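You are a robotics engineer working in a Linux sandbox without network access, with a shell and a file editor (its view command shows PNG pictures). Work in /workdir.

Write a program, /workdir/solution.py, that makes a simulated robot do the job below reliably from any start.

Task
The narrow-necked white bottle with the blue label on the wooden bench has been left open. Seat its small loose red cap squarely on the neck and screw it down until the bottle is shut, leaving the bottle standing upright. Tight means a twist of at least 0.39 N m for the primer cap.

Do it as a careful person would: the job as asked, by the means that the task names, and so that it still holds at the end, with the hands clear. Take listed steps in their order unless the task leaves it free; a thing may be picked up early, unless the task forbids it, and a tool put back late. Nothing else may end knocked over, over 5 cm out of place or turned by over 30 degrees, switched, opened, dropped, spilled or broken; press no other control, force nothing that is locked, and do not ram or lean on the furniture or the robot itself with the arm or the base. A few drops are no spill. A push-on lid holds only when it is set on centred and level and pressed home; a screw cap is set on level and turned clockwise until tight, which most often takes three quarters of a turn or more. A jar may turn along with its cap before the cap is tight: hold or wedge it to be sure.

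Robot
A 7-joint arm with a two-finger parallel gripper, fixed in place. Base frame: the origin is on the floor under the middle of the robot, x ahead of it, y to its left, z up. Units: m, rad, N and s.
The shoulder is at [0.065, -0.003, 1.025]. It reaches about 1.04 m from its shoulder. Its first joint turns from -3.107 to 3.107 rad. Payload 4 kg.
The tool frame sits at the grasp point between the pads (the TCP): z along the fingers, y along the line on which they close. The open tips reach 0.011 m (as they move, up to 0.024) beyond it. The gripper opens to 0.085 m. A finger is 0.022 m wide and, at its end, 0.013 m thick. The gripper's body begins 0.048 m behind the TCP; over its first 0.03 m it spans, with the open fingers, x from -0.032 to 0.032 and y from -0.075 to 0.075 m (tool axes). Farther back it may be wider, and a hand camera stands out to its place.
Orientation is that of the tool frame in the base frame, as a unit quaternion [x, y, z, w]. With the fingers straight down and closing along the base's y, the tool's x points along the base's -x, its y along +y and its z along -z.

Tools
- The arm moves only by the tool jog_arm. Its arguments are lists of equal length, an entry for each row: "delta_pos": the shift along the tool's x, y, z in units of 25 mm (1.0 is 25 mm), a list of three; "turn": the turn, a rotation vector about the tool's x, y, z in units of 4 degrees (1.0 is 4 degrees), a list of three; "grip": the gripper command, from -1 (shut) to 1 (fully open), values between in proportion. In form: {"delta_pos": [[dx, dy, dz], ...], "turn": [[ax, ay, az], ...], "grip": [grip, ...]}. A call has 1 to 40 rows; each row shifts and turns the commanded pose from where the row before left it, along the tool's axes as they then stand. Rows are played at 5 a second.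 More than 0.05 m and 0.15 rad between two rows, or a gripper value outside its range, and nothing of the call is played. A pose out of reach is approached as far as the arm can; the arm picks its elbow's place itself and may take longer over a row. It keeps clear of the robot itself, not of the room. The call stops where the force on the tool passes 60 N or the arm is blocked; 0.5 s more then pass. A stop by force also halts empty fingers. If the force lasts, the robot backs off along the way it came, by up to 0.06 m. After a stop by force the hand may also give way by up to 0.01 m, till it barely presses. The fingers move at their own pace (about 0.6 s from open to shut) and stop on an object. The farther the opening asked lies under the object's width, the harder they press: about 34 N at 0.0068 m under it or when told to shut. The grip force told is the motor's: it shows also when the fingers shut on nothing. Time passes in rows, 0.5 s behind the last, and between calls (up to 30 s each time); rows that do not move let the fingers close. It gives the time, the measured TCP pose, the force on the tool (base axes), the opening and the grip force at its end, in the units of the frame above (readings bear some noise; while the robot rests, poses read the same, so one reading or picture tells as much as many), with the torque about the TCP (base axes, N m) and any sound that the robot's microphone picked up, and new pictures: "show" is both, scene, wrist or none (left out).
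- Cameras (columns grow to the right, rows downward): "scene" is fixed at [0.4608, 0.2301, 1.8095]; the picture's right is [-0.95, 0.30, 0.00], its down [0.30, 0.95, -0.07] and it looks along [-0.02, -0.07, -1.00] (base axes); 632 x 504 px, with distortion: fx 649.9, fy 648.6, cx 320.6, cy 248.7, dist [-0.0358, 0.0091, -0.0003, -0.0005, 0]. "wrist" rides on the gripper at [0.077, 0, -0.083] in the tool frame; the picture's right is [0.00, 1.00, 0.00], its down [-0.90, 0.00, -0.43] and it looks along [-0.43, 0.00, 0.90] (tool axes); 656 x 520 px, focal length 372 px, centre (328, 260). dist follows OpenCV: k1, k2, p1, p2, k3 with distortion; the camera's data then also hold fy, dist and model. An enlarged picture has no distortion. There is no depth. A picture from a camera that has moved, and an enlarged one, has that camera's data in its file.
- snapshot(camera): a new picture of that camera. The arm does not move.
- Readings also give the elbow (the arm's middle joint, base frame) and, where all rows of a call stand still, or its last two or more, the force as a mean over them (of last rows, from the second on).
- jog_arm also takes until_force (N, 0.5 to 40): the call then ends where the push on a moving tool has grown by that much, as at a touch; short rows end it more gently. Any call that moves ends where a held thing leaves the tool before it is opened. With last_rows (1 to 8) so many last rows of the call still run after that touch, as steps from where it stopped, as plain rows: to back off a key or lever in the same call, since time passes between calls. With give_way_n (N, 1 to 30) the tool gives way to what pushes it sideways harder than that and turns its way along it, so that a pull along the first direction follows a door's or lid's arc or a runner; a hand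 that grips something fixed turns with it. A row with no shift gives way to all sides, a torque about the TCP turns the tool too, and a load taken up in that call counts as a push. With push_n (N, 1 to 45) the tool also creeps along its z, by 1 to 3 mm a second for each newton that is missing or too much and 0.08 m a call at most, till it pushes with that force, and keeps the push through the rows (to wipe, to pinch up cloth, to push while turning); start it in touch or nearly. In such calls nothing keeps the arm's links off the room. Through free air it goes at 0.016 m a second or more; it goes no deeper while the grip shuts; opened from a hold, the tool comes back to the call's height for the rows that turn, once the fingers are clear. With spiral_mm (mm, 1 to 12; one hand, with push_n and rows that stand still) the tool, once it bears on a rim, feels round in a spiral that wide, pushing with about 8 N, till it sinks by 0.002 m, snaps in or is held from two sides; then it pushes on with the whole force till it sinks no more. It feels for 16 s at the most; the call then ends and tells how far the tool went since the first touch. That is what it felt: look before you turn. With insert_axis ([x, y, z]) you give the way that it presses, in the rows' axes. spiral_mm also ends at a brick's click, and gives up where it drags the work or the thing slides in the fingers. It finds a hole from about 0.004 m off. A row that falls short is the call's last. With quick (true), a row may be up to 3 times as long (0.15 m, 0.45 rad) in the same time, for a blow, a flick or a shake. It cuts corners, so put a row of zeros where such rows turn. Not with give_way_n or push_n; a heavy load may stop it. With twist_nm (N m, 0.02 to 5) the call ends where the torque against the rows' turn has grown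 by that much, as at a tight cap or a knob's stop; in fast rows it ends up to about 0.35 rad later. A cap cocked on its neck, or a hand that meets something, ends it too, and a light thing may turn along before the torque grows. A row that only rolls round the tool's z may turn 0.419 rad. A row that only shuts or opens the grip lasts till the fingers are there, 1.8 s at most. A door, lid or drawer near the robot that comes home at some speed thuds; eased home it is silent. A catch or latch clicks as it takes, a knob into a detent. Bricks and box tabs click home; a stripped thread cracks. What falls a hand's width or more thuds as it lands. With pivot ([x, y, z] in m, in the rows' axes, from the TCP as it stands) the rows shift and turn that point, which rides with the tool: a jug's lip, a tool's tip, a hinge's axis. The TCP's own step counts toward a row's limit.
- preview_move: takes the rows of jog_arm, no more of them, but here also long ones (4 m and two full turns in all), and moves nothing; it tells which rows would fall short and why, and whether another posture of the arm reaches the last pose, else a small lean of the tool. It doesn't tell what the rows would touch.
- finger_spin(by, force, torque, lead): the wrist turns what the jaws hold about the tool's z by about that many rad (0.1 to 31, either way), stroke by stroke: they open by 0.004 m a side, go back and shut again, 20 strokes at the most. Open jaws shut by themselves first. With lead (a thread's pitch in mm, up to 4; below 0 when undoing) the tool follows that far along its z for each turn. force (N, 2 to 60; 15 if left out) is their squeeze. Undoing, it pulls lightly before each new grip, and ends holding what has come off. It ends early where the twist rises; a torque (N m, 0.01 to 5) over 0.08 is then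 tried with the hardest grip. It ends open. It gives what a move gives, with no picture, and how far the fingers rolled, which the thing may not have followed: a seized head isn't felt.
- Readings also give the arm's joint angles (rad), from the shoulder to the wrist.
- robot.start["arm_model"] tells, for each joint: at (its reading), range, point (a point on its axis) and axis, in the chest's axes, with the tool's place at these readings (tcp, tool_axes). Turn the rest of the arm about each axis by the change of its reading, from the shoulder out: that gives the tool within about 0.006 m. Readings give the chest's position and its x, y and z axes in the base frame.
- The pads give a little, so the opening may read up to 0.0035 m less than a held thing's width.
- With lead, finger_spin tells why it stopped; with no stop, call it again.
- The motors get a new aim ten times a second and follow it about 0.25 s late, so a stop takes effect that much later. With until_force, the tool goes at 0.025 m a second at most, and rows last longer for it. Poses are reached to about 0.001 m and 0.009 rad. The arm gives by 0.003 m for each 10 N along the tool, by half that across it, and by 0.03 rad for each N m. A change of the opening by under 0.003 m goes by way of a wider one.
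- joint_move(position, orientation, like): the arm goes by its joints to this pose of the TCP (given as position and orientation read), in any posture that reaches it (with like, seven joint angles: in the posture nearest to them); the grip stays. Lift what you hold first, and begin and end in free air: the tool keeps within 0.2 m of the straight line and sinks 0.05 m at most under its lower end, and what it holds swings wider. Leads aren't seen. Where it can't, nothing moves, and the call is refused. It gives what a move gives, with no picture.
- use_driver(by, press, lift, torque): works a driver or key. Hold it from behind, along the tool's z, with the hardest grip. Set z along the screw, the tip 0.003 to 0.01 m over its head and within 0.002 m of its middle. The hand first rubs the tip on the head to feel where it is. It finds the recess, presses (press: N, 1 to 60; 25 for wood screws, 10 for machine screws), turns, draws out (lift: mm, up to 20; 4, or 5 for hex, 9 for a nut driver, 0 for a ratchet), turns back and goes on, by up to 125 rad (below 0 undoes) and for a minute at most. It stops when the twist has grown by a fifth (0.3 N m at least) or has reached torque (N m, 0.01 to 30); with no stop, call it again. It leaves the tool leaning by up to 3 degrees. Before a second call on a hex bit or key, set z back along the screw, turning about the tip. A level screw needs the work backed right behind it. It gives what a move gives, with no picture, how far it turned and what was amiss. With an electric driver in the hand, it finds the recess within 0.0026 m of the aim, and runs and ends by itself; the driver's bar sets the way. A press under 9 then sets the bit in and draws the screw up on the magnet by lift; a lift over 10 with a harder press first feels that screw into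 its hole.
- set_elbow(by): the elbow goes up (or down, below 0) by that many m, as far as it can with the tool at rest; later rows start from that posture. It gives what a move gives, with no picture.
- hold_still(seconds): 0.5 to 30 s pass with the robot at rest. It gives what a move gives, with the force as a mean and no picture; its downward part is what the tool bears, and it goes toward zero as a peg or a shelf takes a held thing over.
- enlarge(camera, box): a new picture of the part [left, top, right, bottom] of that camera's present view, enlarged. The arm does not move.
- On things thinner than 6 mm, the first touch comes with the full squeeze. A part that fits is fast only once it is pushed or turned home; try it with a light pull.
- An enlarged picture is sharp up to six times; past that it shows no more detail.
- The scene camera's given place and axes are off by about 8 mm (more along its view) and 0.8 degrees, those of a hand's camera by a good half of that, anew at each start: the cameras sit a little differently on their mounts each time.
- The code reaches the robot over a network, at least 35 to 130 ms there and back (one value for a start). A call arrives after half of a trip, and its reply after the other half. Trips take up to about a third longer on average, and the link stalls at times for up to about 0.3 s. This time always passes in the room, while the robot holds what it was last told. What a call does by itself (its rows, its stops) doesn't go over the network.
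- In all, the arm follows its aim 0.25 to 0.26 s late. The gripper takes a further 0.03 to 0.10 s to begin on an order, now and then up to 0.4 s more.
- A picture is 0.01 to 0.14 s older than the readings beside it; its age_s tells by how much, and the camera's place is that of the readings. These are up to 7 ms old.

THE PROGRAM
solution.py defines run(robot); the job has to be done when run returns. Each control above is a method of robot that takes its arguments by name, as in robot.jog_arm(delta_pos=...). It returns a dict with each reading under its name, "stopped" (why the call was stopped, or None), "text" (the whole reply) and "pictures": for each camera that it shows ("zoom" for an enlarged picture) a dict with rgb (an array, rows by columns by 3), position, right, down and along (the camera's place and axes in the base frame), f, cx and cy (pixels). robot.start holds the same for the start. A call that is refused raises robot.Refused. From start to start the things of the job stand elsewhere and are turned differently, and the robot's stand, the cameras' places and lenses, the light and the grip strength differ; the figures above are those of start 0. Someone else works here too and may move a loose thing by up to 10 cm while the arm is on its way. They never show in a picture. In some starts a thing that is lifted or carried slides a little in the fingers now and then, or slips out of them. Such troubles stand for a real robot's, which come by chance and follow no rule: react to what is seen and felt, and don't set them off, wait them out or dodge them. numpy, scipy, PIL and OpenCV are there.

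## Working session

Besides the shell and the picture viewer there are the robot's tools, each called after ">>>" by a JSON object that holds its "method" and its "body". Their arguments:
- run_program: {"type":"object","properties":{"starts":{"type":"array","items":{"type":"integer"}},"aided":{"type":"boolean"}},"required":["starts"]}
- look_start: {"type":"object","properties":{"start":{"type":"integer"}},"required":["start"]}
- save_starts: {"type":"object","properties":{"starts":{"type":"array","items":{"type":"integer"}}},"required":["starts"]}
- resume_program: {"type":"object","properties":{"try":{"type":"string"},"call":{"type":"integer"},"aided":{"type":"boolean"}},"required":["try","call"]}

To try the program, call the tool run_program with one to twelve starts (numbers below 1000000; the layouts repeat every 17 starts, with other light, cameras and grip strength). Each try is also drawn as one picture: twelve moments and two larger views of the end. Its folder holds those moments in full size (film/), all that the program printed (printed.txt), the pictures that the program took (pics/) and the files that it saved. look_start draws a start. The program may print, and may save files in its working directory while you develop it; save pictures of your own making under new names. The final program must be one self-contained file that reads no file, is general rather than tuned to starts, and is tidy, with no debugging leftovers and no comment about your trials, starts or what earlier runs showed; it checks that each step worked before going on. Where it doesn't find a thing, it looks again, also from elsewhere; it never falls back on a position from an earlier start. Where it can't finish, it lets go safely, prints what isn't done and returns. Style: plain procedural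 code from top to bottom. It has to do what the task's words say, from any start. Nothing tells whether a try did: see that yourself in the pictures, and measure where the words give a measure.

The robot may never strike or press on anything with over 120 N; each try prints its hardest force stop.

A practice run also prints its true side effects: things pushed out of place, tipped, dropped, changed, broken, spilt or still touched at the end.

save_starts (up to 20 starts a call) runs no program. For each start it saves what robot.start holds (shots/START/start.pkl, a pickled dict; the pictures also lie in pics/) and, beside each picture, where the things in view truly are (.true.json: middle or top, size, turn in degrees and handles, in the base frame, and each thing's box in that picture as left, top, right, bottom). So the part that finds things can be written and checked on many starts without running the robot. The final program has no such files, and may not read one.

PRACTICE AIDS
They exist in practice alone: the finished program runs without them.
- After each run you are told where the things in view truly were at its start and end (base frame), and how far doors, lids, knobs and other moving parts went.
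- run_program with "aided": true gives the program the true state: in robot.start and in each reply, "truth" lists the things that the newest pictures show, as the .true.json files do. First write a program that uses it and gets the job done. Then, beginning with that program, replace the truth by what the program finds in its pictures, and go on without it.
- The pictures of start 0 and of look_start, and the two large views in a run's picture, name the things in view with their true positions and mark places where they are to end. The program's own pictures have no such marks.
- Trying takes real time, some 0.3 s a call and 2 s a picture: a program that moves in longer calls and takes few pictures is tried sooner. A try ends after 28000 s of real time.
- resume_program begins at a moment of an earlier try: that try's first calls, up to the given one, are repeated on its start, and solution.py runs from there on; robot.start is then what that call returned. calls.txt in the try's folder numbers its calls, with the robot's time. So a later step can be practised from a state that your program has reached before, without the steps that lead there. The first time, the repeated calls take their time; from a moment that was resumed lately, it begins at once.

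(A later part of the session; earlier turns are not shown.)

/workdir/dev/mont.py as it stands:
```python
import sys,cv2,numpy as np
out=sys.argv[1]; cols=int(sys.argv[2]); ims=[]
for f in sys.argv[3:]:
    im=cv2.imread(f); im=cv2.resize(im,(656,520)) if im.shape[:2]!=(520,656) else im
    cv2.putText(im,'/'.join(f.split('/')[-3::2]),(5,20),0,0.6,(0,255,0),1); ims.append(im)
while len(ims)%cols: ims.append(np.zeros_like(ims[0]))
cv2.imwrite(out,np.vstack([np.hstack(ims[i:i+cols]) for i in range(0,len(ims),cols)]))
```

View /workdir/dev/m_wrist_0.png

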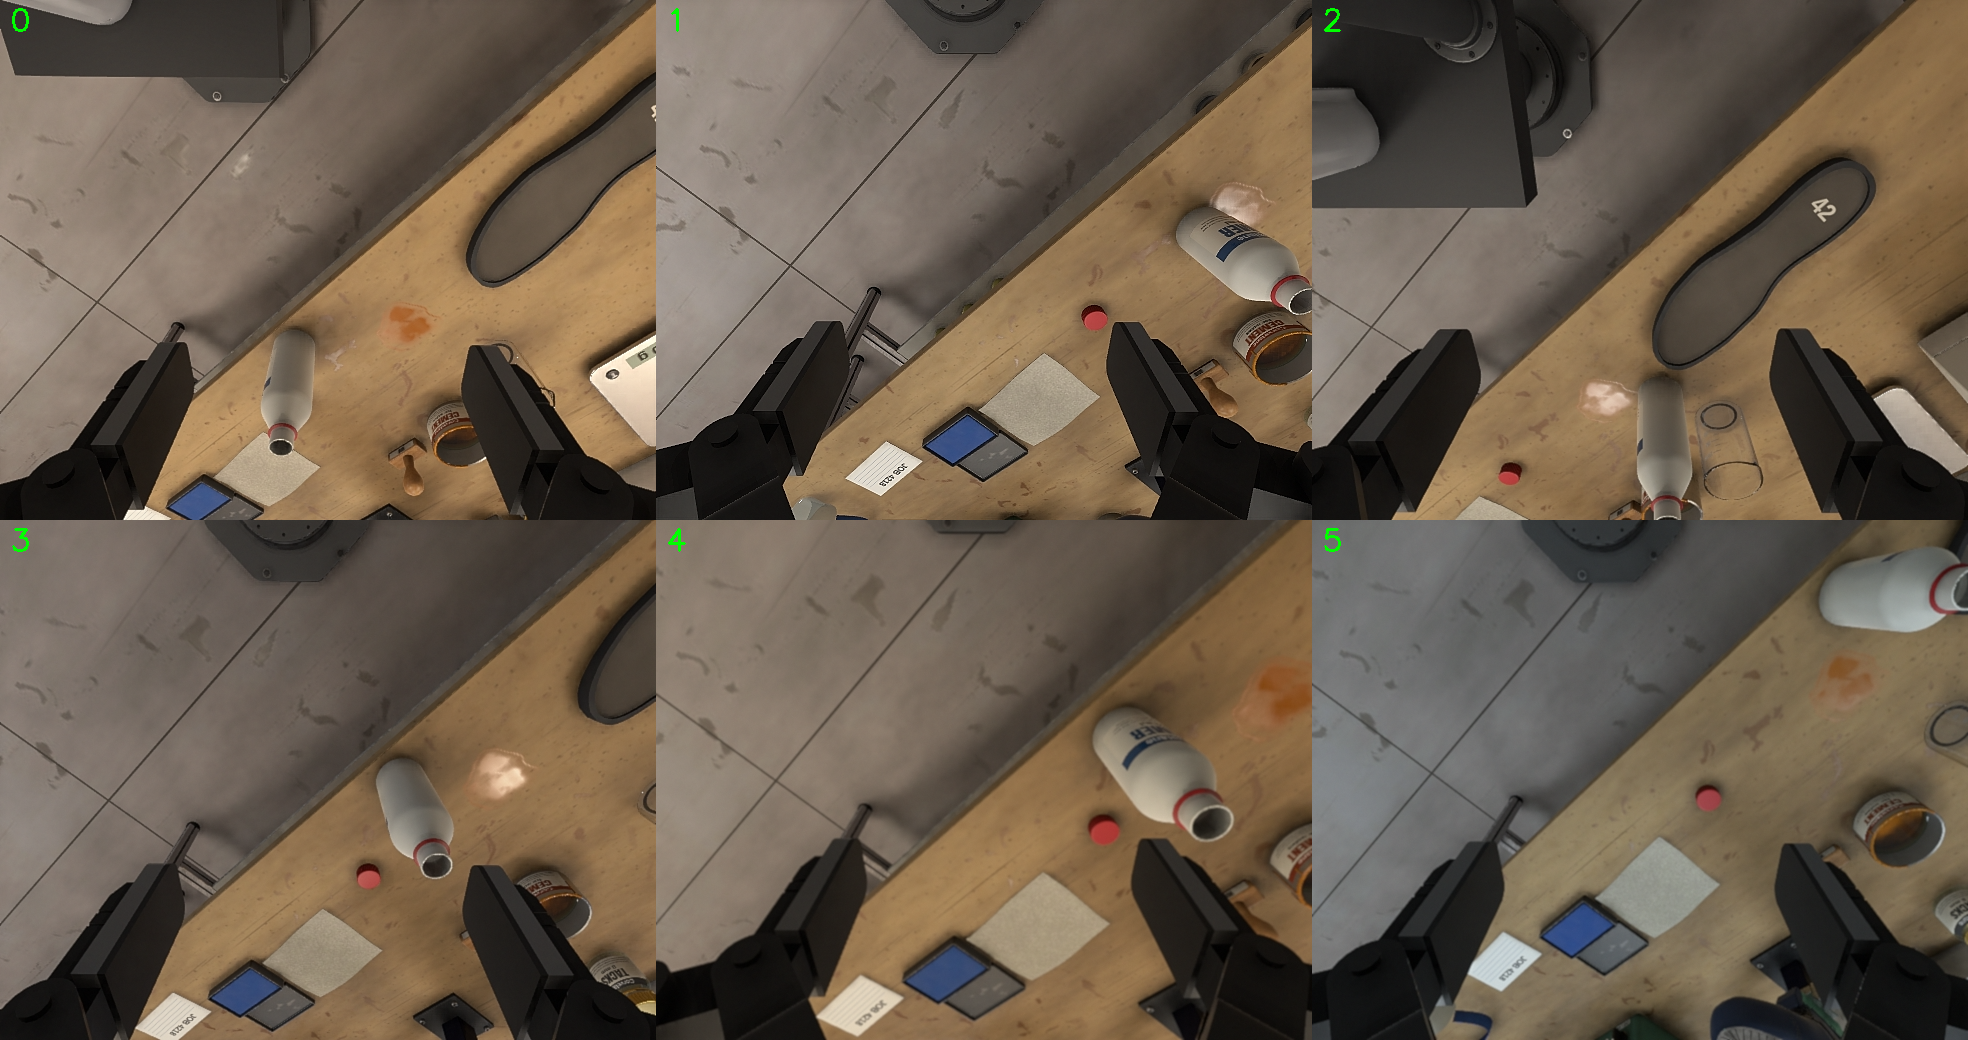

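```bash
cd /workdir && for r in 005 006; do echo == $r; sed -n '/^def run/,$p' runs/${r}_start4/solution.py; cut -c1-230 runs/${r}_start4/printed.txt | head -60; done
```

```text
== 005
def run(robot):
    r = note("start", robot.start); sync(r)
    try:
        p = np.array(r["position"])
        r = go(robot, p + [0, 0, 0.004], S["R"].as_matrix(), -1, "unload")
        r = still(robot, 1, 0.2, "open")
        r = go(robot, [p[0], p[1], 1.06], S["R"].as_matrix(), 0.2, "up")
        r = roll(robot, -280, 14, 0.2, show="wrist"); tt(r)
        c = truth(r, "primer cap")["centre"]
        Y = down(0)
        r = go(robot, [c[0], c[1], 1.029], Y, 0.2, "down", step=0.01, rest=2)
        trim(robot, [c[0], c[1], 1.029], 0.2, n=1)
        r = still(robot, 2, -1, "grip", show="wrist"); tt(r)
        for push in (20, 30, 34):
            r = still(robot, 6, -1, "press", push_n=push)
            for thr in (0.2, 0.25, 0.3, 0.35, 0.4, 0.45):
                if thr < push * 0.009: continue
                r = roll(robot, 12, 4, -1, f"P{push} thr{thr}", push_n=push, twist_nm=thr)
                st = r["stopped"]
                r = note("hold", robot.hold_still(seconds=3))
                if not st: break
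            r = still(robot, 1, -1, show="wrist"); tt(r)
    finally:
        dump()
start: t=47.1 p=[0.5137, 0.1767, 1.0311] e=[0. 0. 0.] yaw=80.2 lean=[ 0.32 -0.03] F=[-1.4, -0.3, 14.9] T=[-0.09, 0.32, 0.07] w=0.0311 g=33.6 j7=-2.068
unload: t=48.0 p=[0.5134, 0.1764, 1.0312] e=[-0.3 -0.3 -3.9] yaw=80.0 lean=[ 0.32 -0.03] F=[0.1, 0.9, 6.9] T=[-0.05, 0.16, 0.0] w=0.0311 g=33.7 j7=-2.068
open: t=49.4 p=[0.5133, 0.1763, 1.0311] e=[-0.4 -0.4 -4. ] yaw=80.0 lean=[ 0.24 -0.1 ] F=[0.1, -0.3, -0.2] T=[-0.02, 0.01, -0.01] w=0.0515 g=0.1 j7=-2.068
     mean force: [-0.27, 0.09, 0.1]
up: t=50.2 p=[0.5111, 0.1767, 1.0509] e=[-2.6  0.  -9.1] yaw=80.0 lean=[ 0.32 -0.03] F=[0.1, 0.4, 0.2] T=[-0.02, -0.01, 0.01] w=0.0515 g=0.1 j7=-2.073
roll: t=55.2 p=[0.5131, 0.1761, 1.0521] e=[-0.6 -0.6 -7.9] yaw=0.5 lean=[0.23 0.23] F=[0.5, -0.4, -0.8] T=[0.01, -0.06, 0.0] w=0.0515 g=0.1 j7=2.169
      TRUE [([0.514, 0.177, 0.934], -147.0, 0), ([0.514, 0.177, 1.014], 125.0, 0)]
down: t=57.0 p=[0.5134, 0.1769, 1.0207] e=[-0.6 -0.1 -8.3] yaw=-0.3 lean=[-0.34 -0.23] F=[0.7, 0.1, -0.1] T=[-0.01, -0.04, 0.02] w=0.0515 g=0.1 j7=2.133
     mean force: [-0.05, 0.13, -0.45]
trim: t=58.2 p=[0.514, 0.1772, 1.0287] e=[-0.6  0.1 -8.6] yaw=-0.3 lean=[-0.34 -0.23] F=[-0.1, -0.1, 0.6] T=[0.0, -0.02, 0.05] w=0.0515 g=0.0 j7=2.143
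     mean force: [0.54, -0.15, 0.03]
grip: t=59.6 p=[0.514, 0.177, 1.0286] e=[-0.6 -0.1 -8.7] yaw=-0.3 lean=[-0.46  0.23] F=[1.2, -0.2, -0.2] T=[0.01, 0.02, -0.02] w=0.031 g=32.8 j7=2.145
     mean force: [0.34, -0.31, 0.21]
      TRUE [([0.514, 0.177, 0.934], -147.0, 0), ([0.514, 0.177, 1.014], 125.0, 0)]
press: t=61.4 p=[0.514, 0.1772, 1.0285] e=[-0.6  0.1 -8.8] yaw=-0.3 lean=[-0.34  0.23] F=[-0.5, -2.1, 19.9] T=[-0.1, 0.2, 0.01] w=0.031 g=33.5 j7=2.143
     mean force: [0.12, -1.88, 17.23]
P20 thr0.2: t=63.2 p=[0.5132, 0.1792, 1.0283] e=[-1.4  2.1 -9. ] yaw=-11.9 lean=[0.04 0.34] F=[-0.3, 0.4, 19.1] T=[-0.06, -0.04, 0.17] w=0.031 g=33.8 j7=1.963
hold: t=66.8 p=[0.5133, 0.179, 1.0283] e=[-1.3  1.9 -9. ] yaw=-12.3 lean=[0.04 0.34] F=[0.1, 0.8, 19.0] T=[0.03, 0.03, 0.03] w=0.031 g=33.5 j7=1.96
     mean force: [-0.28, 0.62, 19.02]
still: t=67.6 p=[0.5133, 0.179, 1.0283] e=[-1.3  1.9 -9. ] yaw=-12.3 lean=[0.04 0.34] F=[-1.3, -0.2, 18.4] T=[-0.01, 0.08, 0.04] w=0.031 g=34.0 j7=1.958
     mean force: [-0.36, 0.83, 18.8]
      TRUE [([0.513, 0.179, 0.934], -158.0, 0), ([0.513, 0.179, 1.014], 114.0, 0)]
press: t=69.5 p=[0.5133, 0.1792, 1.0282] e=[-1.3  2.1 -9.1] yaw=-12.3 lean=[0.15 0.33] F=[-1.2, -0.8, 30.1] T=[-0.12, 0.15, 0.0] w=0.031 g=33.4 j7=1.958
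     mean force: [-0.73, -0.31, 28.7]
P30 thr0.3: t=71.6 p=[0.5137, 0.1801, 1.028] e=[-0.9  3.  -9.3] yaw=-23.5 lean=[0.61 0.11] F=[-0.4, 0.2, 31.9] T=[-0.04, 0.0, 0.2] w=0.031 g=34.1 j7=1.784
hold: t=75.2 p=[0.5137, 0.1801, 1.028] e=[-0.9  3.  -9.3] yaw=-24.0 lean=[0.63 0.22] F=[-0.4, 0.6, 30.2] T=[-0.02, -0.02, 0.05] w=0.031 g=33.9 j7=1.778
     mean force: [-0.05, 0.49, 30.91]
still: t=76.0 p=[0.5137, 0.1801, 1.028] e=[-0.9  3.  -9.3] yaw=-24.0 lean=[0.63 0.22] F=[-0.7, 0.4, 30.2] T=[0.01, 0.01, 0.04] w=0.031 g=33.6 j7=1.777
     mean force: [-0.13, 0.21, 31.09]
      TRUE [([0.514, 0.18, 0.934], -167.0, 0), ([0.514, 0.18, 1.014], 102.0, 0)]
press: t=77.8 p=[0.5137, 0.1801, 1.028] e=[-0.9  3.  -9.3] yaw=-24.0 lean=[0.72 0.08] F=[0.9, 1.0, 33.0] T=[0.0, 0.05, 0.03] w=0.031 g=34.6 j7=1.777
     mean force: [-0.43, 0.29, 33.42]
P34 thr0.35: t=80.0 p=[0.5148, 0.1798, 1.0278] e=[ 0.2  2.7 -9.5] yaw=-35.6 lean=[0.97 0.41] F=[-0.1, 1.0, 32.3] T=[-0.19, 0.06, 0.19] w=0.031 g=34.5 j7=1.606
hold: t=83.6 p=[0.5148, 0.1797, 1.0278] e=[ 0.2  2.6 -9.5] yaw=-36.0 lean=[0.98 0.41] F=[-0.5, 0.7, 32.2] T=[-0.18, 0.05, 0.03] w=0.031 g=33.4 j7=1.599
     mean force: [0.07, 0.65, 32.89]
still: t=84.4 p=[0.5148, 0.1797, 1.0278] e=[ 0.2  2.6 -9.5] yaw=-36.0 lean=[0.98 0.41] F=[0.4, 0.7, 33.2] T=[-0.21, 0.06, -0.01] w=0.031 g=33.6 j7=1.599
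     mean force: [0.11, 0.63, 32.67]
      TRUE [([0.515, 0.18, 0.934], -178.0, 0), ([0.515, 0.18, 1.014], 91.0, 0)]
== 006
def run(robot):
    r = note("start", robot.start); sync(r)
    try:
        r = still(robot, 6, -1, "press", push_n=30)
        for thr in (0.15, 0.18, 0.21, 0.24, 0.27):
            r = roll(robot, 12, 4, -1, f"P30 thr{thr}", push_n=30, twist_nm=thr)
            st = r["stopped"]
            r = note("hold", robot.hold_still(seconds=4))
            if not st: break
        r = still(robot, 5, -1, "unload", push_n=1)
        r = still(robot, 1, 0.2, "open"); sync(r)
        r = go(robot, S["p"] + [0, 0, 0.04], S["R"].as_matrix(), 0.2, "up")
        r = roll(robot, -280, 14, 0.2, show="wrist"); tt(r); sync(r)
        c = truth(r, "primer cap")["centre"]
        Y = down(np.radians(-20))
        g = 0.022 / 0.085 * 2 - 1
        r = go(robot, [c[0], c[1], 1.052], Y, g, "down", step=0.01, rest=2)
        trim(robot, [c[0], c[1], 1.052], g, n=2)
        r = still(robot, 10, g, "press", push_n=10, show="both"); tt(r)
        r = still(robot, 8, g, "press", push_n=45, show="both"); tt(r)
        for thr in (0.25, 0.3, 0.33, 0.36, 0.39, 0.42, 0.45, 0.5):
            r = roll(robot, 12, 4, g, f"top thr{thr}", push_n=45, twist_nm=thr, show="wrist"); tt(r)
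            st = r["stopped"]
            r = note("hold", robot.hold_still(seconds=4))
            if not st: break
        r = still(robot, 1, g, show="wrist"); tt(r)
    finally:
        dump()
start: t=47.1 p=[0.5137, 0.1767, 1.0311] e=[0. 0. 0.] yaw=80.2 lean=[ 0.32 -0.03] F=[-1.4, -0.3, 14.9] T=[-0.09, 0.32, 0.07] w=0.0311 g=33.6 j7=-2.068
press: t=49.0 p=[0.5141, 0.1766, 1.0309] e=[ 0.4 -0.1 -0.2] yaw=80.1 lean=[0.59 0.19] F=[-4.1, -1.4, 30.0] T=[-0.08, 0.34, 0.01] w=0.0311 g=33.7 j7=-2.068
     mean force: [-3.2, -1.09, 27.45]
P30 thr0.15: t=50.0 p=[0.5153, 0.1778, 1.031] e=[ 1.6  1.1 -0.1] yaw=77.7 lean=[0.7  0.41] F=[-0.7, 0.0, 1.1] T=[0.0, 0.07, -0.02] w=0.0311 g=33.4 j7=-2.107
     stopped in row 3: the torque grew by the amount asked; the commanded pose is now the measured one
hold: t=54.6 p=[0.5153, 0.1777, 1.031] e=[ 1.6  1.  -0.1] yaw=77.7 lean=[0.77 0.32] F=[-0.6, 0.9, 0.9] T=[-0.05, 0.04, 0.01] w=0.0311 g=34.1 j7=-2.107
     mean force: [-0.58, -0.02, 0.36]
P30 thr0.18: t=55.9 p=[0.5156, 0.177, 1.0309] e=[ 1.9  0.3 -0.2] yaw=71.2 lean=[1.18 0.71] F=[0.8, 0.3, 0.0] T=[-0.02, 0.07, 0.04] w=0.0311 g=33.9 j7=-2.208
     stopped in row 4: the torque grew by the amount asked; the commanded pose is now the measured one
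hold: t=60.5 p=[0.5159, 0.1773, 1.0309] e=[ 2.2  0.6 -0.2] yaw=71.2 lean=[1.25 0.61] F=[-1.5, -0.6, -0.6] T=[-0.04, 0.1, 0.0] w=0.0311 g=33.7 j7=-2.208
     mean force: [-0.67, -0.5, 0.41]
P30 thr0.21: t=62.4 p=[0.5179, 0.1792, 1.0307] e=[ 4.2  2.5 -0.4] yaw=59.6 lean=[2.24 1.15] F=[-3.7, 0.0, 29.0] T=[0.06, 0.35, 0.21] w=0.0311 g=33.7 j7=-2.395
hold: t=66.9 p=[0.5183, 0.1791, 1.0307] e=[ 4.6  2.4 -0.4] yaw=59.1 lean=[2.24 1.4 ] F=[-2.9, 0.6, 29.9] T=[0.0, 0.2, 0.03] w=0.0311 g=33.7 j7=-2.398
     mean force: [-3.05, 0.01, 29.18]
unload: t=68.5 p=[0.5169, 0.1778, 1.0309] e=[ 3.2  1.1 -0.2] yaw=59.0 lean=[1.8  1.02] F=[0.9, 0.8, 2.0] T=[0.12, -0.23, -0.01] w=0.0311 g=33.6 j7=-2.4
     mean force: [0.15, 1.24, 7.04]
open: t=69.5 p=[0.5159, 0.1771, 1.0296] e=[ 2.2  0.4 -1.5] yaw=59.0 lean=[1.4  0.79] F=[0.1, 0.4, -0.3] T=[0.01, -0.03, 0.03] w=0.051 g=0.1 j7=-2.4
     mean force: [-0.01, 0.28, 0.75]
up: t=70.5 p=[0.5185, 0.1768, 1.0691] e=[ 2.6 -0.3 -0.5] yaw=59.0 lean=[1.4  0.79] F=[0.4, -0.5, 0.0] T=[0.0, 0.0, -0.03] w=0.051 g=0.1 j7=-2.402
roll: t=75.8 p=[0.516, 0.1778, 1.0701] e=[0.1 0.7 0.5] yaw=-21.0 lean=[1.18 0.71] F=[0.4, -0.9, 0.1] T=[-0.01, -0.03, -0.02] w=0.051 g=0.1 j7=1.833
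      TRUE [([0.517, 0.178, 0.934], -166.0, 0), ([0.517, 0.178, 1.014], 105.0, 0)]
down: t=77.2 p=[0.5174, 0.1789, 1.0523] e=[0.4 0.9 0.3] yaw=-20.2 lean=[ 0.09 -0.13] F=[0.2, -0.8, -0.4] T=[-0.02, -0.05, 0.02] w=0.0226 g=0.0 j7=1.838
     mean force: [-0.04, 0.34, -0.41]
trim: t=78.4 p=[0.518, 0.1777, 1.0524] e=[1.4 0.6 0.7] yaw=-20.2 lean=[ 0.09 -0.13] F=[-0.6, 0.4, 0.3] T=[0.01, 0.0, -0.02] w=0.0226 g=0.0 j7=1.84
     mean force: [0.04, -0.16, -0.34]
trim: t=79.6 p=[0.5166, 0.1785, 1.0511] e=[ 1.   1.1 -0.2] yaw=-20.2 lean=[ 0.09 -0.13] F=[0.6, -0.3, -0.3] T=[0.02, 0.02, 0.04] w=0.0226 g=0.1 j7=1.836
     mean force: [0.18, 0.27, -0.19]
press: t=82.2 p=[0.5168, 0.1782, 1.0454] e=[ 1.2  0.8 -5.9] yaw=-20.1 lean=[ 0.34 -0.06] F=[0.0, 0.5, 9.1] T=[-0.04, 0.0, 0.01] w=0.0226 g=0.1 j7=1.831
     mean force: [-0.19, -0.38, 8.12]
      TRUE [([0.517, 0.178, 0.934], -166.0, 0), ([0.517, 0.178, 1.014], 105.0, 0)]
press: t=84.9 p=[0.5162, 0.1783, 1.0417] e=[ 0.6  0.9 -9.6] yaw=-20.3 lean=[1.32 0.23] F=[-1.6, -4.7, 39.8] T=[0.0, 0.1, 0.03] w=0.0365 g=13.0 j7=1.822
     mean force: [-0.91, -3.33, 37.32]
      TRUE [([0.517, 0.179, 0.934], -165.0, 0), ([0.518, 0.179, 1.014], 105.0, 0)]
top thr0.25: t=87.2 p=[0.5151, 0.1798, 1.0441] e=[-0.5  2.4 -7.2] yaw=-31.5 lean=[ 0.94 -0.03] F=[-3.6, -4.4, 44.8] T=[-0.08, 0.3, 0.24] w=0.0249 g=8.3 j7=1.653
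      TRUE [([0.516, 0.181, 0.934], -173.0, 0), ([0.517, 0.181, 1.014], 94.0, 0)]
hold: t=91.8 p=[0.5152, 0.1799, 1.0441] e=[-0.4  2.5 -7.2] yaw=-31.9 lean=[0.98 0.08] F=[-3.6, -3.7, 45.2] T=[-0.04, 0.24, 0.06] w=0.0249 g=7.5 j7=1.648
     mean force: [-3.8, -2.71, 44.41]
still: t=92.6 p=[0.5152, 0.18, 1.0441] e=[-0.4  2.6 -7.2] yaw=-31.9 lean=[0.98 0.08] F=[-3.5, -2.4, 44.0] T=[-0.03, 0.22, 0.04] w=0.0249 g=8.0 j7=1.648
     mean force: [-3.52, -2.18, 44.55]
      TRUE [([0.516, 0.181, 0.934], -174.0, 0), ([0.517, 0.181, 1.014], 94.0, 0)]
```

```bash
cd /workdir && sed -n '/^def run/,$p' runs/008_start4/solution.py; tail -42 runs/008_start4/printed.txt | cut -c1-220; ls runs/009_start4/pics
```

```text
def run(robot):
    r = note("start", robot.start); sync(r)
    try:
        r = still(robot, 5, -1, "unload", push_n=1)
        r = still(robot, 1, 0.2, "open"); sync(r)
        r = go(robot, S["p"] + [0, 0, 0.04], S["R"].as_matrix(), 0.2, "up")
        r = roll(robot, -280, 14, 0.2, show="wrist"); tt(r); sync(r)
        Y = down(np.radians(-20))
        g = 0.008 / 0.085 * 2 - 1
        for P, thr in ((45, 0.28), (45, 0.32), (45, 0.36), (45, 0.4), (55, 0.4), (55, 0.44)):
            c = truth(r, "primer cap")["centre"]
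            sync(S["r"])
            r = go(robot, [c[0], c[1], 1.052], Y, g, "down", step=0.01, rest=2)
            trim(robot, [c[0], c[1], 1.052], g, n=1)
            r = still(robot, 10, g, "press", push_n=15)
            r = balance(robot, g, 30, 2)
            r = balance(robot, g, 45, 4)
            if P > 45: r = balance(robot, g, P, 4)
            r = roll(robot, 15, 6, g, f"top P{P} thr{thr}", twist_nm=thr, show="wrist", **(dict(push_n=P) if P <= 45 else {})); tt(r)
            if not r["stopped"]: r = still(robot, 5, g, "unload", push_n=1)
            sync(r)
            r = go(robot, S["p"] + [0, 0, 0.008], S["R"].as_matrix(), g, "off", rest=2, show="wrist"); tt(r)
    finally:
        dump()
bal: t=169.4 p=[0.5133, 0.1805, 1.0452] e=[ 0.3  1.1 -6.6] yaw=-20.5 lean=[0.83 0.08] F=[-2.1, -1.4, 28.9] T=[-0.08, 0.24, 0.03] w=0.0083 g=0.5 j7=1.983
     mean force: [-2.5, -2.1, 27.53]
      COP mm [ 8.5 11.6]
bal: t=170.9 p=[0.5138, 0.1805, 1.0452] e=[ 0.8  1.1 -6.6] yaw=-20.3 lean=[ 0.34 -0.06] F=[-0.1, -0.7, 30.8] T=[-0.07, 0.11, 0.05] w=0.0083 g=0.3 j7=1.986
     mean force: [-0.54, -2.03, 29.81]
      COP mm [-0.2 10.6]
bal: t=172.3 p=[0.5133, 0.1802, 1.0451] e=[ 0.3  0.8 -6.7] yaw=-20.3 lean=[0.36 0.05] F=[0.0, -1.6, 30.3] T=[-0.05, 0.06, 0.03] w=0.0083 g=0.0 j7=1.986
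     mean force: [-0.54, -1.0, 29.62]
      COP mm [1.4 4.7]
bal: t=174.1 p=[0.5136, 0.1806, 1.045] e=[ 0.6  1.2 -6.8] yaw=-20.4 lean=[0.74 0.22] F=[-1.3, -2.3, 45.4] T=[-0.11, 0.31, 0.03] w=0.0083 g=1.1 j7=1.984
     mean force: [-0.87, -2.57, 43.06]
      COP mm [-3.4  8.8]
bal: t=175.5 p=[0.5137, 0.1805, 1.0449] e=[ 0.7  1.1 -6.9] yaw=-20.4 lean=[0.04 0.23] F=[-0.4, -1.9, 44.4] T=[-0.09, 0.06, 0.01] w=0.0083 g=0.4 j7=1.988
     mean force: [-1.39, -1.63, 44.96]
      COP mm [4.5 4.9]
bal: t=176.9 p=[0.5134, 0.1803, 1.045] e=[ 0.4  0.9 -6.8] yaw=-20.4 lean=[0.15 0.21] F=[-0.5, -2.1, 44.5] T=[-0.05, 0.04, 0.04] w=0.0083 g=0.2 j7=1.988
     mean force: [-0.48, -0.88, 45.35]
      COP mm [1.1 2.6]
bal: t=178.3 p=[0.5134, 0.1805, 1.0449] e=[ 0.4  1.1 -6.9] yaw=-20.4 lean=[ 0.09 -0.13] F=[0.5, -1.4, 45.5] T=[-0.06, -0.04, -0.01] w=0.0083 g=0.3 j7=1.986
     mean force: [0.94, -0.64, 45.36]
      COP mm [-3.1  1.4]
bal: t=179.7 p=[0.5137, 0.1807, 1.0449] e=[ 0.7  1.3 -6.9] yaw=-20.4 lean=[-0.02 -0.11] F=[-0.8, -1.0, 46.0] T=[-0.06, 0.07, 0.01] w=0.0083 g=1.2 j7=1.986
     mean force: [0.24, -0.79, 45.07]
      COP mm [-2.6  2. ]
bal: t=181.1 p=[0.5137, 0.1808, 1.0449] e=[ 0.7  1.4 -6.9] yaw=-20.4 lean=[-0.04 -0.23] F=[-0.5, -1.5, 45.5] T=[-0.03, 0.03, 0.02] w=0.0083 g=0.8 j7=1.986
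     mean force: [-0.79, -1.38, 45.89]
      COP mm [2.6 5.1]
bal: t=182.5 p=[0.5133, 0.1802, 1.0449] e=[ 0.3  0.8 -6.9] yaw=-20.4 lean=[0.25 0.07] F=[0.8, 0.3, 51.1] T=[-0.03, 0.01, 0.0] w=0.0079 g=0.4 j7=1.986
     mean force: [0.69, -0.47, 51.17]
      COP mm [-2.8  1.2]
bal: t=183.8 p=[0.5134, 0.1803, 1.0449] e=[ 0.4  0.9 -6.9] yaw=-20.4 lean=[0.13 0.09] F=[-0.7, -0.5, 53.2] T=[0.01, 0.02, -0.03] w=0.0079 g=0.9 j7=1.988
     mean force: [-0.21, -0.25, 52.77]
      COP mm [0.4 1.1]
bal: t=185.2 p=[0.5134, 0.1803, 1.0449] e=[ 0.4  0.9 -6.9] yaw=-20.4 lean=[0.13 0.09] F=[-0.1, -0.6, 52.8] T=[0.0, 0.04, 0.01] w=0.0079 g=1.3 j7=1.988
     mean force: [-0.36, -0.47, 53.19]
      COP mm [0.5 1.7]
top P55 thr0.44: t=186.4 p=[0.5145, 0.1803, 1.0456] e=[ 1.5  0.9 -6.2] yaw=-22.3 lean=[0.16 0.2 ] F=[-1.4, 0.2, 3.5] T=[-0.03, 0.05, 0.05] w=0.0079 g=0.0 j7=1.963
     stopped in row 3: the torque grew by the amount asked; the commanded pose is now the measured one
      TRUE [([0.514, 0.179, 0.934], -166.0, 0), ([0.514, 0.179, 1.014], 97.0, 0)]
off: t=187.6 p=[0.5141, 0.1808, 1.0524] e=[-0.4  0.5 -1.2] yaw=-22.3 lean=[0.04 0.22] F=[0.0, -0.1, -0.2] T=[0.01, 0.02, 0.05] w=0.0079 g=0.0 j7=1.965
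     mean force: [-0.15, 0.38, 0.33]
      TRUE [([0.514, 0.179, 0.934], -166.0, 0), ([0.514, 0.179, 1.014], 97.0, 0)]
000_scene.json
000_scene.png
000_wrist.json
000_wrist.png
001_zoom.json
001_zoom.png
002_zoom.json
002_zoom.png
003_scene.json
003_scene.png
004_scene.json
004_scene.png
005_wrist.json
005_wrist.png
006_zoom.json
006_zoom.png
007_wrist.json
007_wrist.png
009_zoom.json
009_zoom.png
010_wrist.json
010_wrist.png
011_zoom.json
011_zoom.png
014_scene.json
014_scene.png
014_wrist.json
014_wrist.png
015_zoom.json
015_zoom.png
017_scene.json
017_scene.png
017_wrist.json
017_wrist.png
018_zoom.json
018_zoom.png
019_wrist.json
019_wrist.png
020_zoom.json
020_zoom.png
021_scene.json
021_scene.png
022_zoom.json
022_zoom.png
```

```bash
cd /workdir && P=runs/009_start4/pics; python3 dev/mont.py dev/a.png 3 $P/006_zoom.png $P/014_wrist.png $P/015_zoom.png $P/018_zoom.png $P/019_wrist.png $P/020_zoom.png; sed -n '/^def run/,$p' runs/004_start4/solution.py;  cut -c1-230 runs/004_start4/printed.txt | head -70
```

```text
def run(robot):
    r = note("start", robot.start); sync(r)
    try:
        tz(robot)
        for push in (25, 35, 45):
            r = still(robot, 8, -1, "press", push_n=push, show="wrist"); tt(r)
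            for i in range(2):
                r = roll(robot, 9, 3, -1, push_n=push, show="wrist"); tt(r)
                tz(robot)
    finally:
        dump()
start: t=47.1 p=[0.5137, 0.1767, 1.0311] e=[0. 0. 0.] yaw=80.2 lean=[ 0.32 -0.03] F=[-1.4, -0.3, 14.9] T=[-0.09, 0.32, 0.07] w=0.0311 g=33.6 j7=-2.068
      meanT [-0.094  0.302  0.02 ] [-1.1 -0.9 15.1]
press: t=54.9 p=[0.5141, 0.1767, 1.031] e=[ 0.4  0.  -0.1] yaw=79.9 lean=[0.41 0.04] F=[-2.7, -1.1, 26.0] T=[-0.11, 0.39, 0.05] w=0.0311 g=33.7 j7=-2.07
     mean force: [-2.15, -0.84, 23.75]
      TRUE [([0.514, 0.177, 0.934], -147.0, 0), ([0.514, 0.177, 1.014], 125.0, 0)]
roll: t=56.1 p=[0.5146, 0.1769, 1.0311] e=[0.9 0.2 0. ] yaw=71.4 lean=[0.74 0.53] F=[-0.9, -0.8, 23.5] T=[-0.09, 0.25, 0.21] w=0.0311 g=33.7 j7=-2.204
      TRUE [([0.515, 0.177, 0.934], -154.0, 0), ([0.515, 0.177, 1.014], 117.0, 0)]
      meanT [-0.042  0.234  0.064] [-0.9 -0.1 23.4]
roll: t=62.8 p=[0.5151, 0.1774, 1.031] e=[ 1.4  0.7 -0.1] yaw=62.3 lean=[0.78 0.47] F=[0.0, -0.1, 24.7] T=[-0.01, 0.18, 0.26] w=0.0311 g=33.8 j7=-2.351
      TRUE [([0.516, 0.178, 0.934], -163.0, 0), ([0.515, 0.178, 1.014], 108.0, 0)]
      meanT [-0.024  0.11   0.062] [ 0.3  0.1 24.6]
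press: t=70.5 p=[0.5156, 0.1776, 1.0308] e=[ 1.9  0.9 -0.3] yaw=61.8 lean=[1.12 0.8 ] F=[-1.3, 0.2, 35.2] T=[0.01, 0.21, 0.02] w=0.0311 g=34.1 j7=-2.354
     mean force: [-1.36, -0.21, 33.92]
      TRUE [([0.516, 0.178, 0.934], -163.0, 0), ([0.516, 0.178, 1.014], 107.0, 0)]
roll: t=71.8 p=[0.5157, 0.1781, 1.0298] e=[ 2.   1.4 -1.3] yaw=53.4 lean=[1.23 0.87] F=[-1.4, -0.5, 35.2] T=[0.13, 0.11, 0.24] w=0.0311 g=33.4 j7=-2.491
      TRUE [([0.516, 0.178, 0.934], -167.0, 0), ([0.516, 0.179, 1.014], 102.0, 0)]
      meanT [0.09  0.104 0.04 ] [-1.7  0.6 34.1]
roll: t=78.7 p=[0.5157, 0.1778, 1.0293] e=[ 2.   1.1 -1.8] yaw=44.3 lean=[1.51 0.86] F=[0.9, -0.4, 33.8] T=[-0.03, 0.02, 0.31] w=0.0311 g=33.6 j7=-2.637
      TRUE [([0.516, 0.178, 0.934], -174.0, 0), ([0.516, 0.178, 1.014], 94.0, 0)]
      meanT [-0.006  0.054  0.064] [-0.1 -0.  33.8]
press: t=86.4 p=[0.5165, 0.1781, 1.0253] e=[ 2.8  1.4 -5.8] yaw=43.7 lean=[1.85 1.24] F=[-1.9, -1.0, 42.6] T=[0.08, 0.06, -0.04] w=0.0311 g=34.3 j7=-2.642
     mean force: [-2.27, -0.77, 41.9]
      TRUE [([0.517, 0.178, 0.934], -175.0, 0), ([0.517, 0.178, 1.014], 94.0, 0)]
roll: t=87.6 p=[0.5167, 0.1787, 1.0216] e=[ 3.   2.  -9.5] yaw=35.6 lean=[1.78 0.81] F=[-1.7, 0.4, 39.8] T=[0.05, 0.06, 0.27] w=0.0311 g=33.5 j7=-2.775
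      TRUE [([0.517, 0.179, 0.934], -177.0, 0), ([0.517, 0.179, 1.014], 90.0, 0)]
      meanT [0.052 0.05  0.052] [-2.1  0.8 40.4]
roll: t=94.4 p=[0.5168, 0.1785, 1.0188] e=[  3.1   1.8 -12.3] yaw=26.4 lean=[1.77 1.  ] F=[-0.8, 0.8, 41.5] T=[-0.03, -0.01, 0.27] w=0.0311 g=33.3 j7=-2.916
      TRUE [([0.517, 0.179, 0.934], 178.0, 0), ([0.517, 0.179, 1.014], 85.0, 0)]
      meanT [-0.036  0.014  0.038] [-1.3  1.1 41.9]
```

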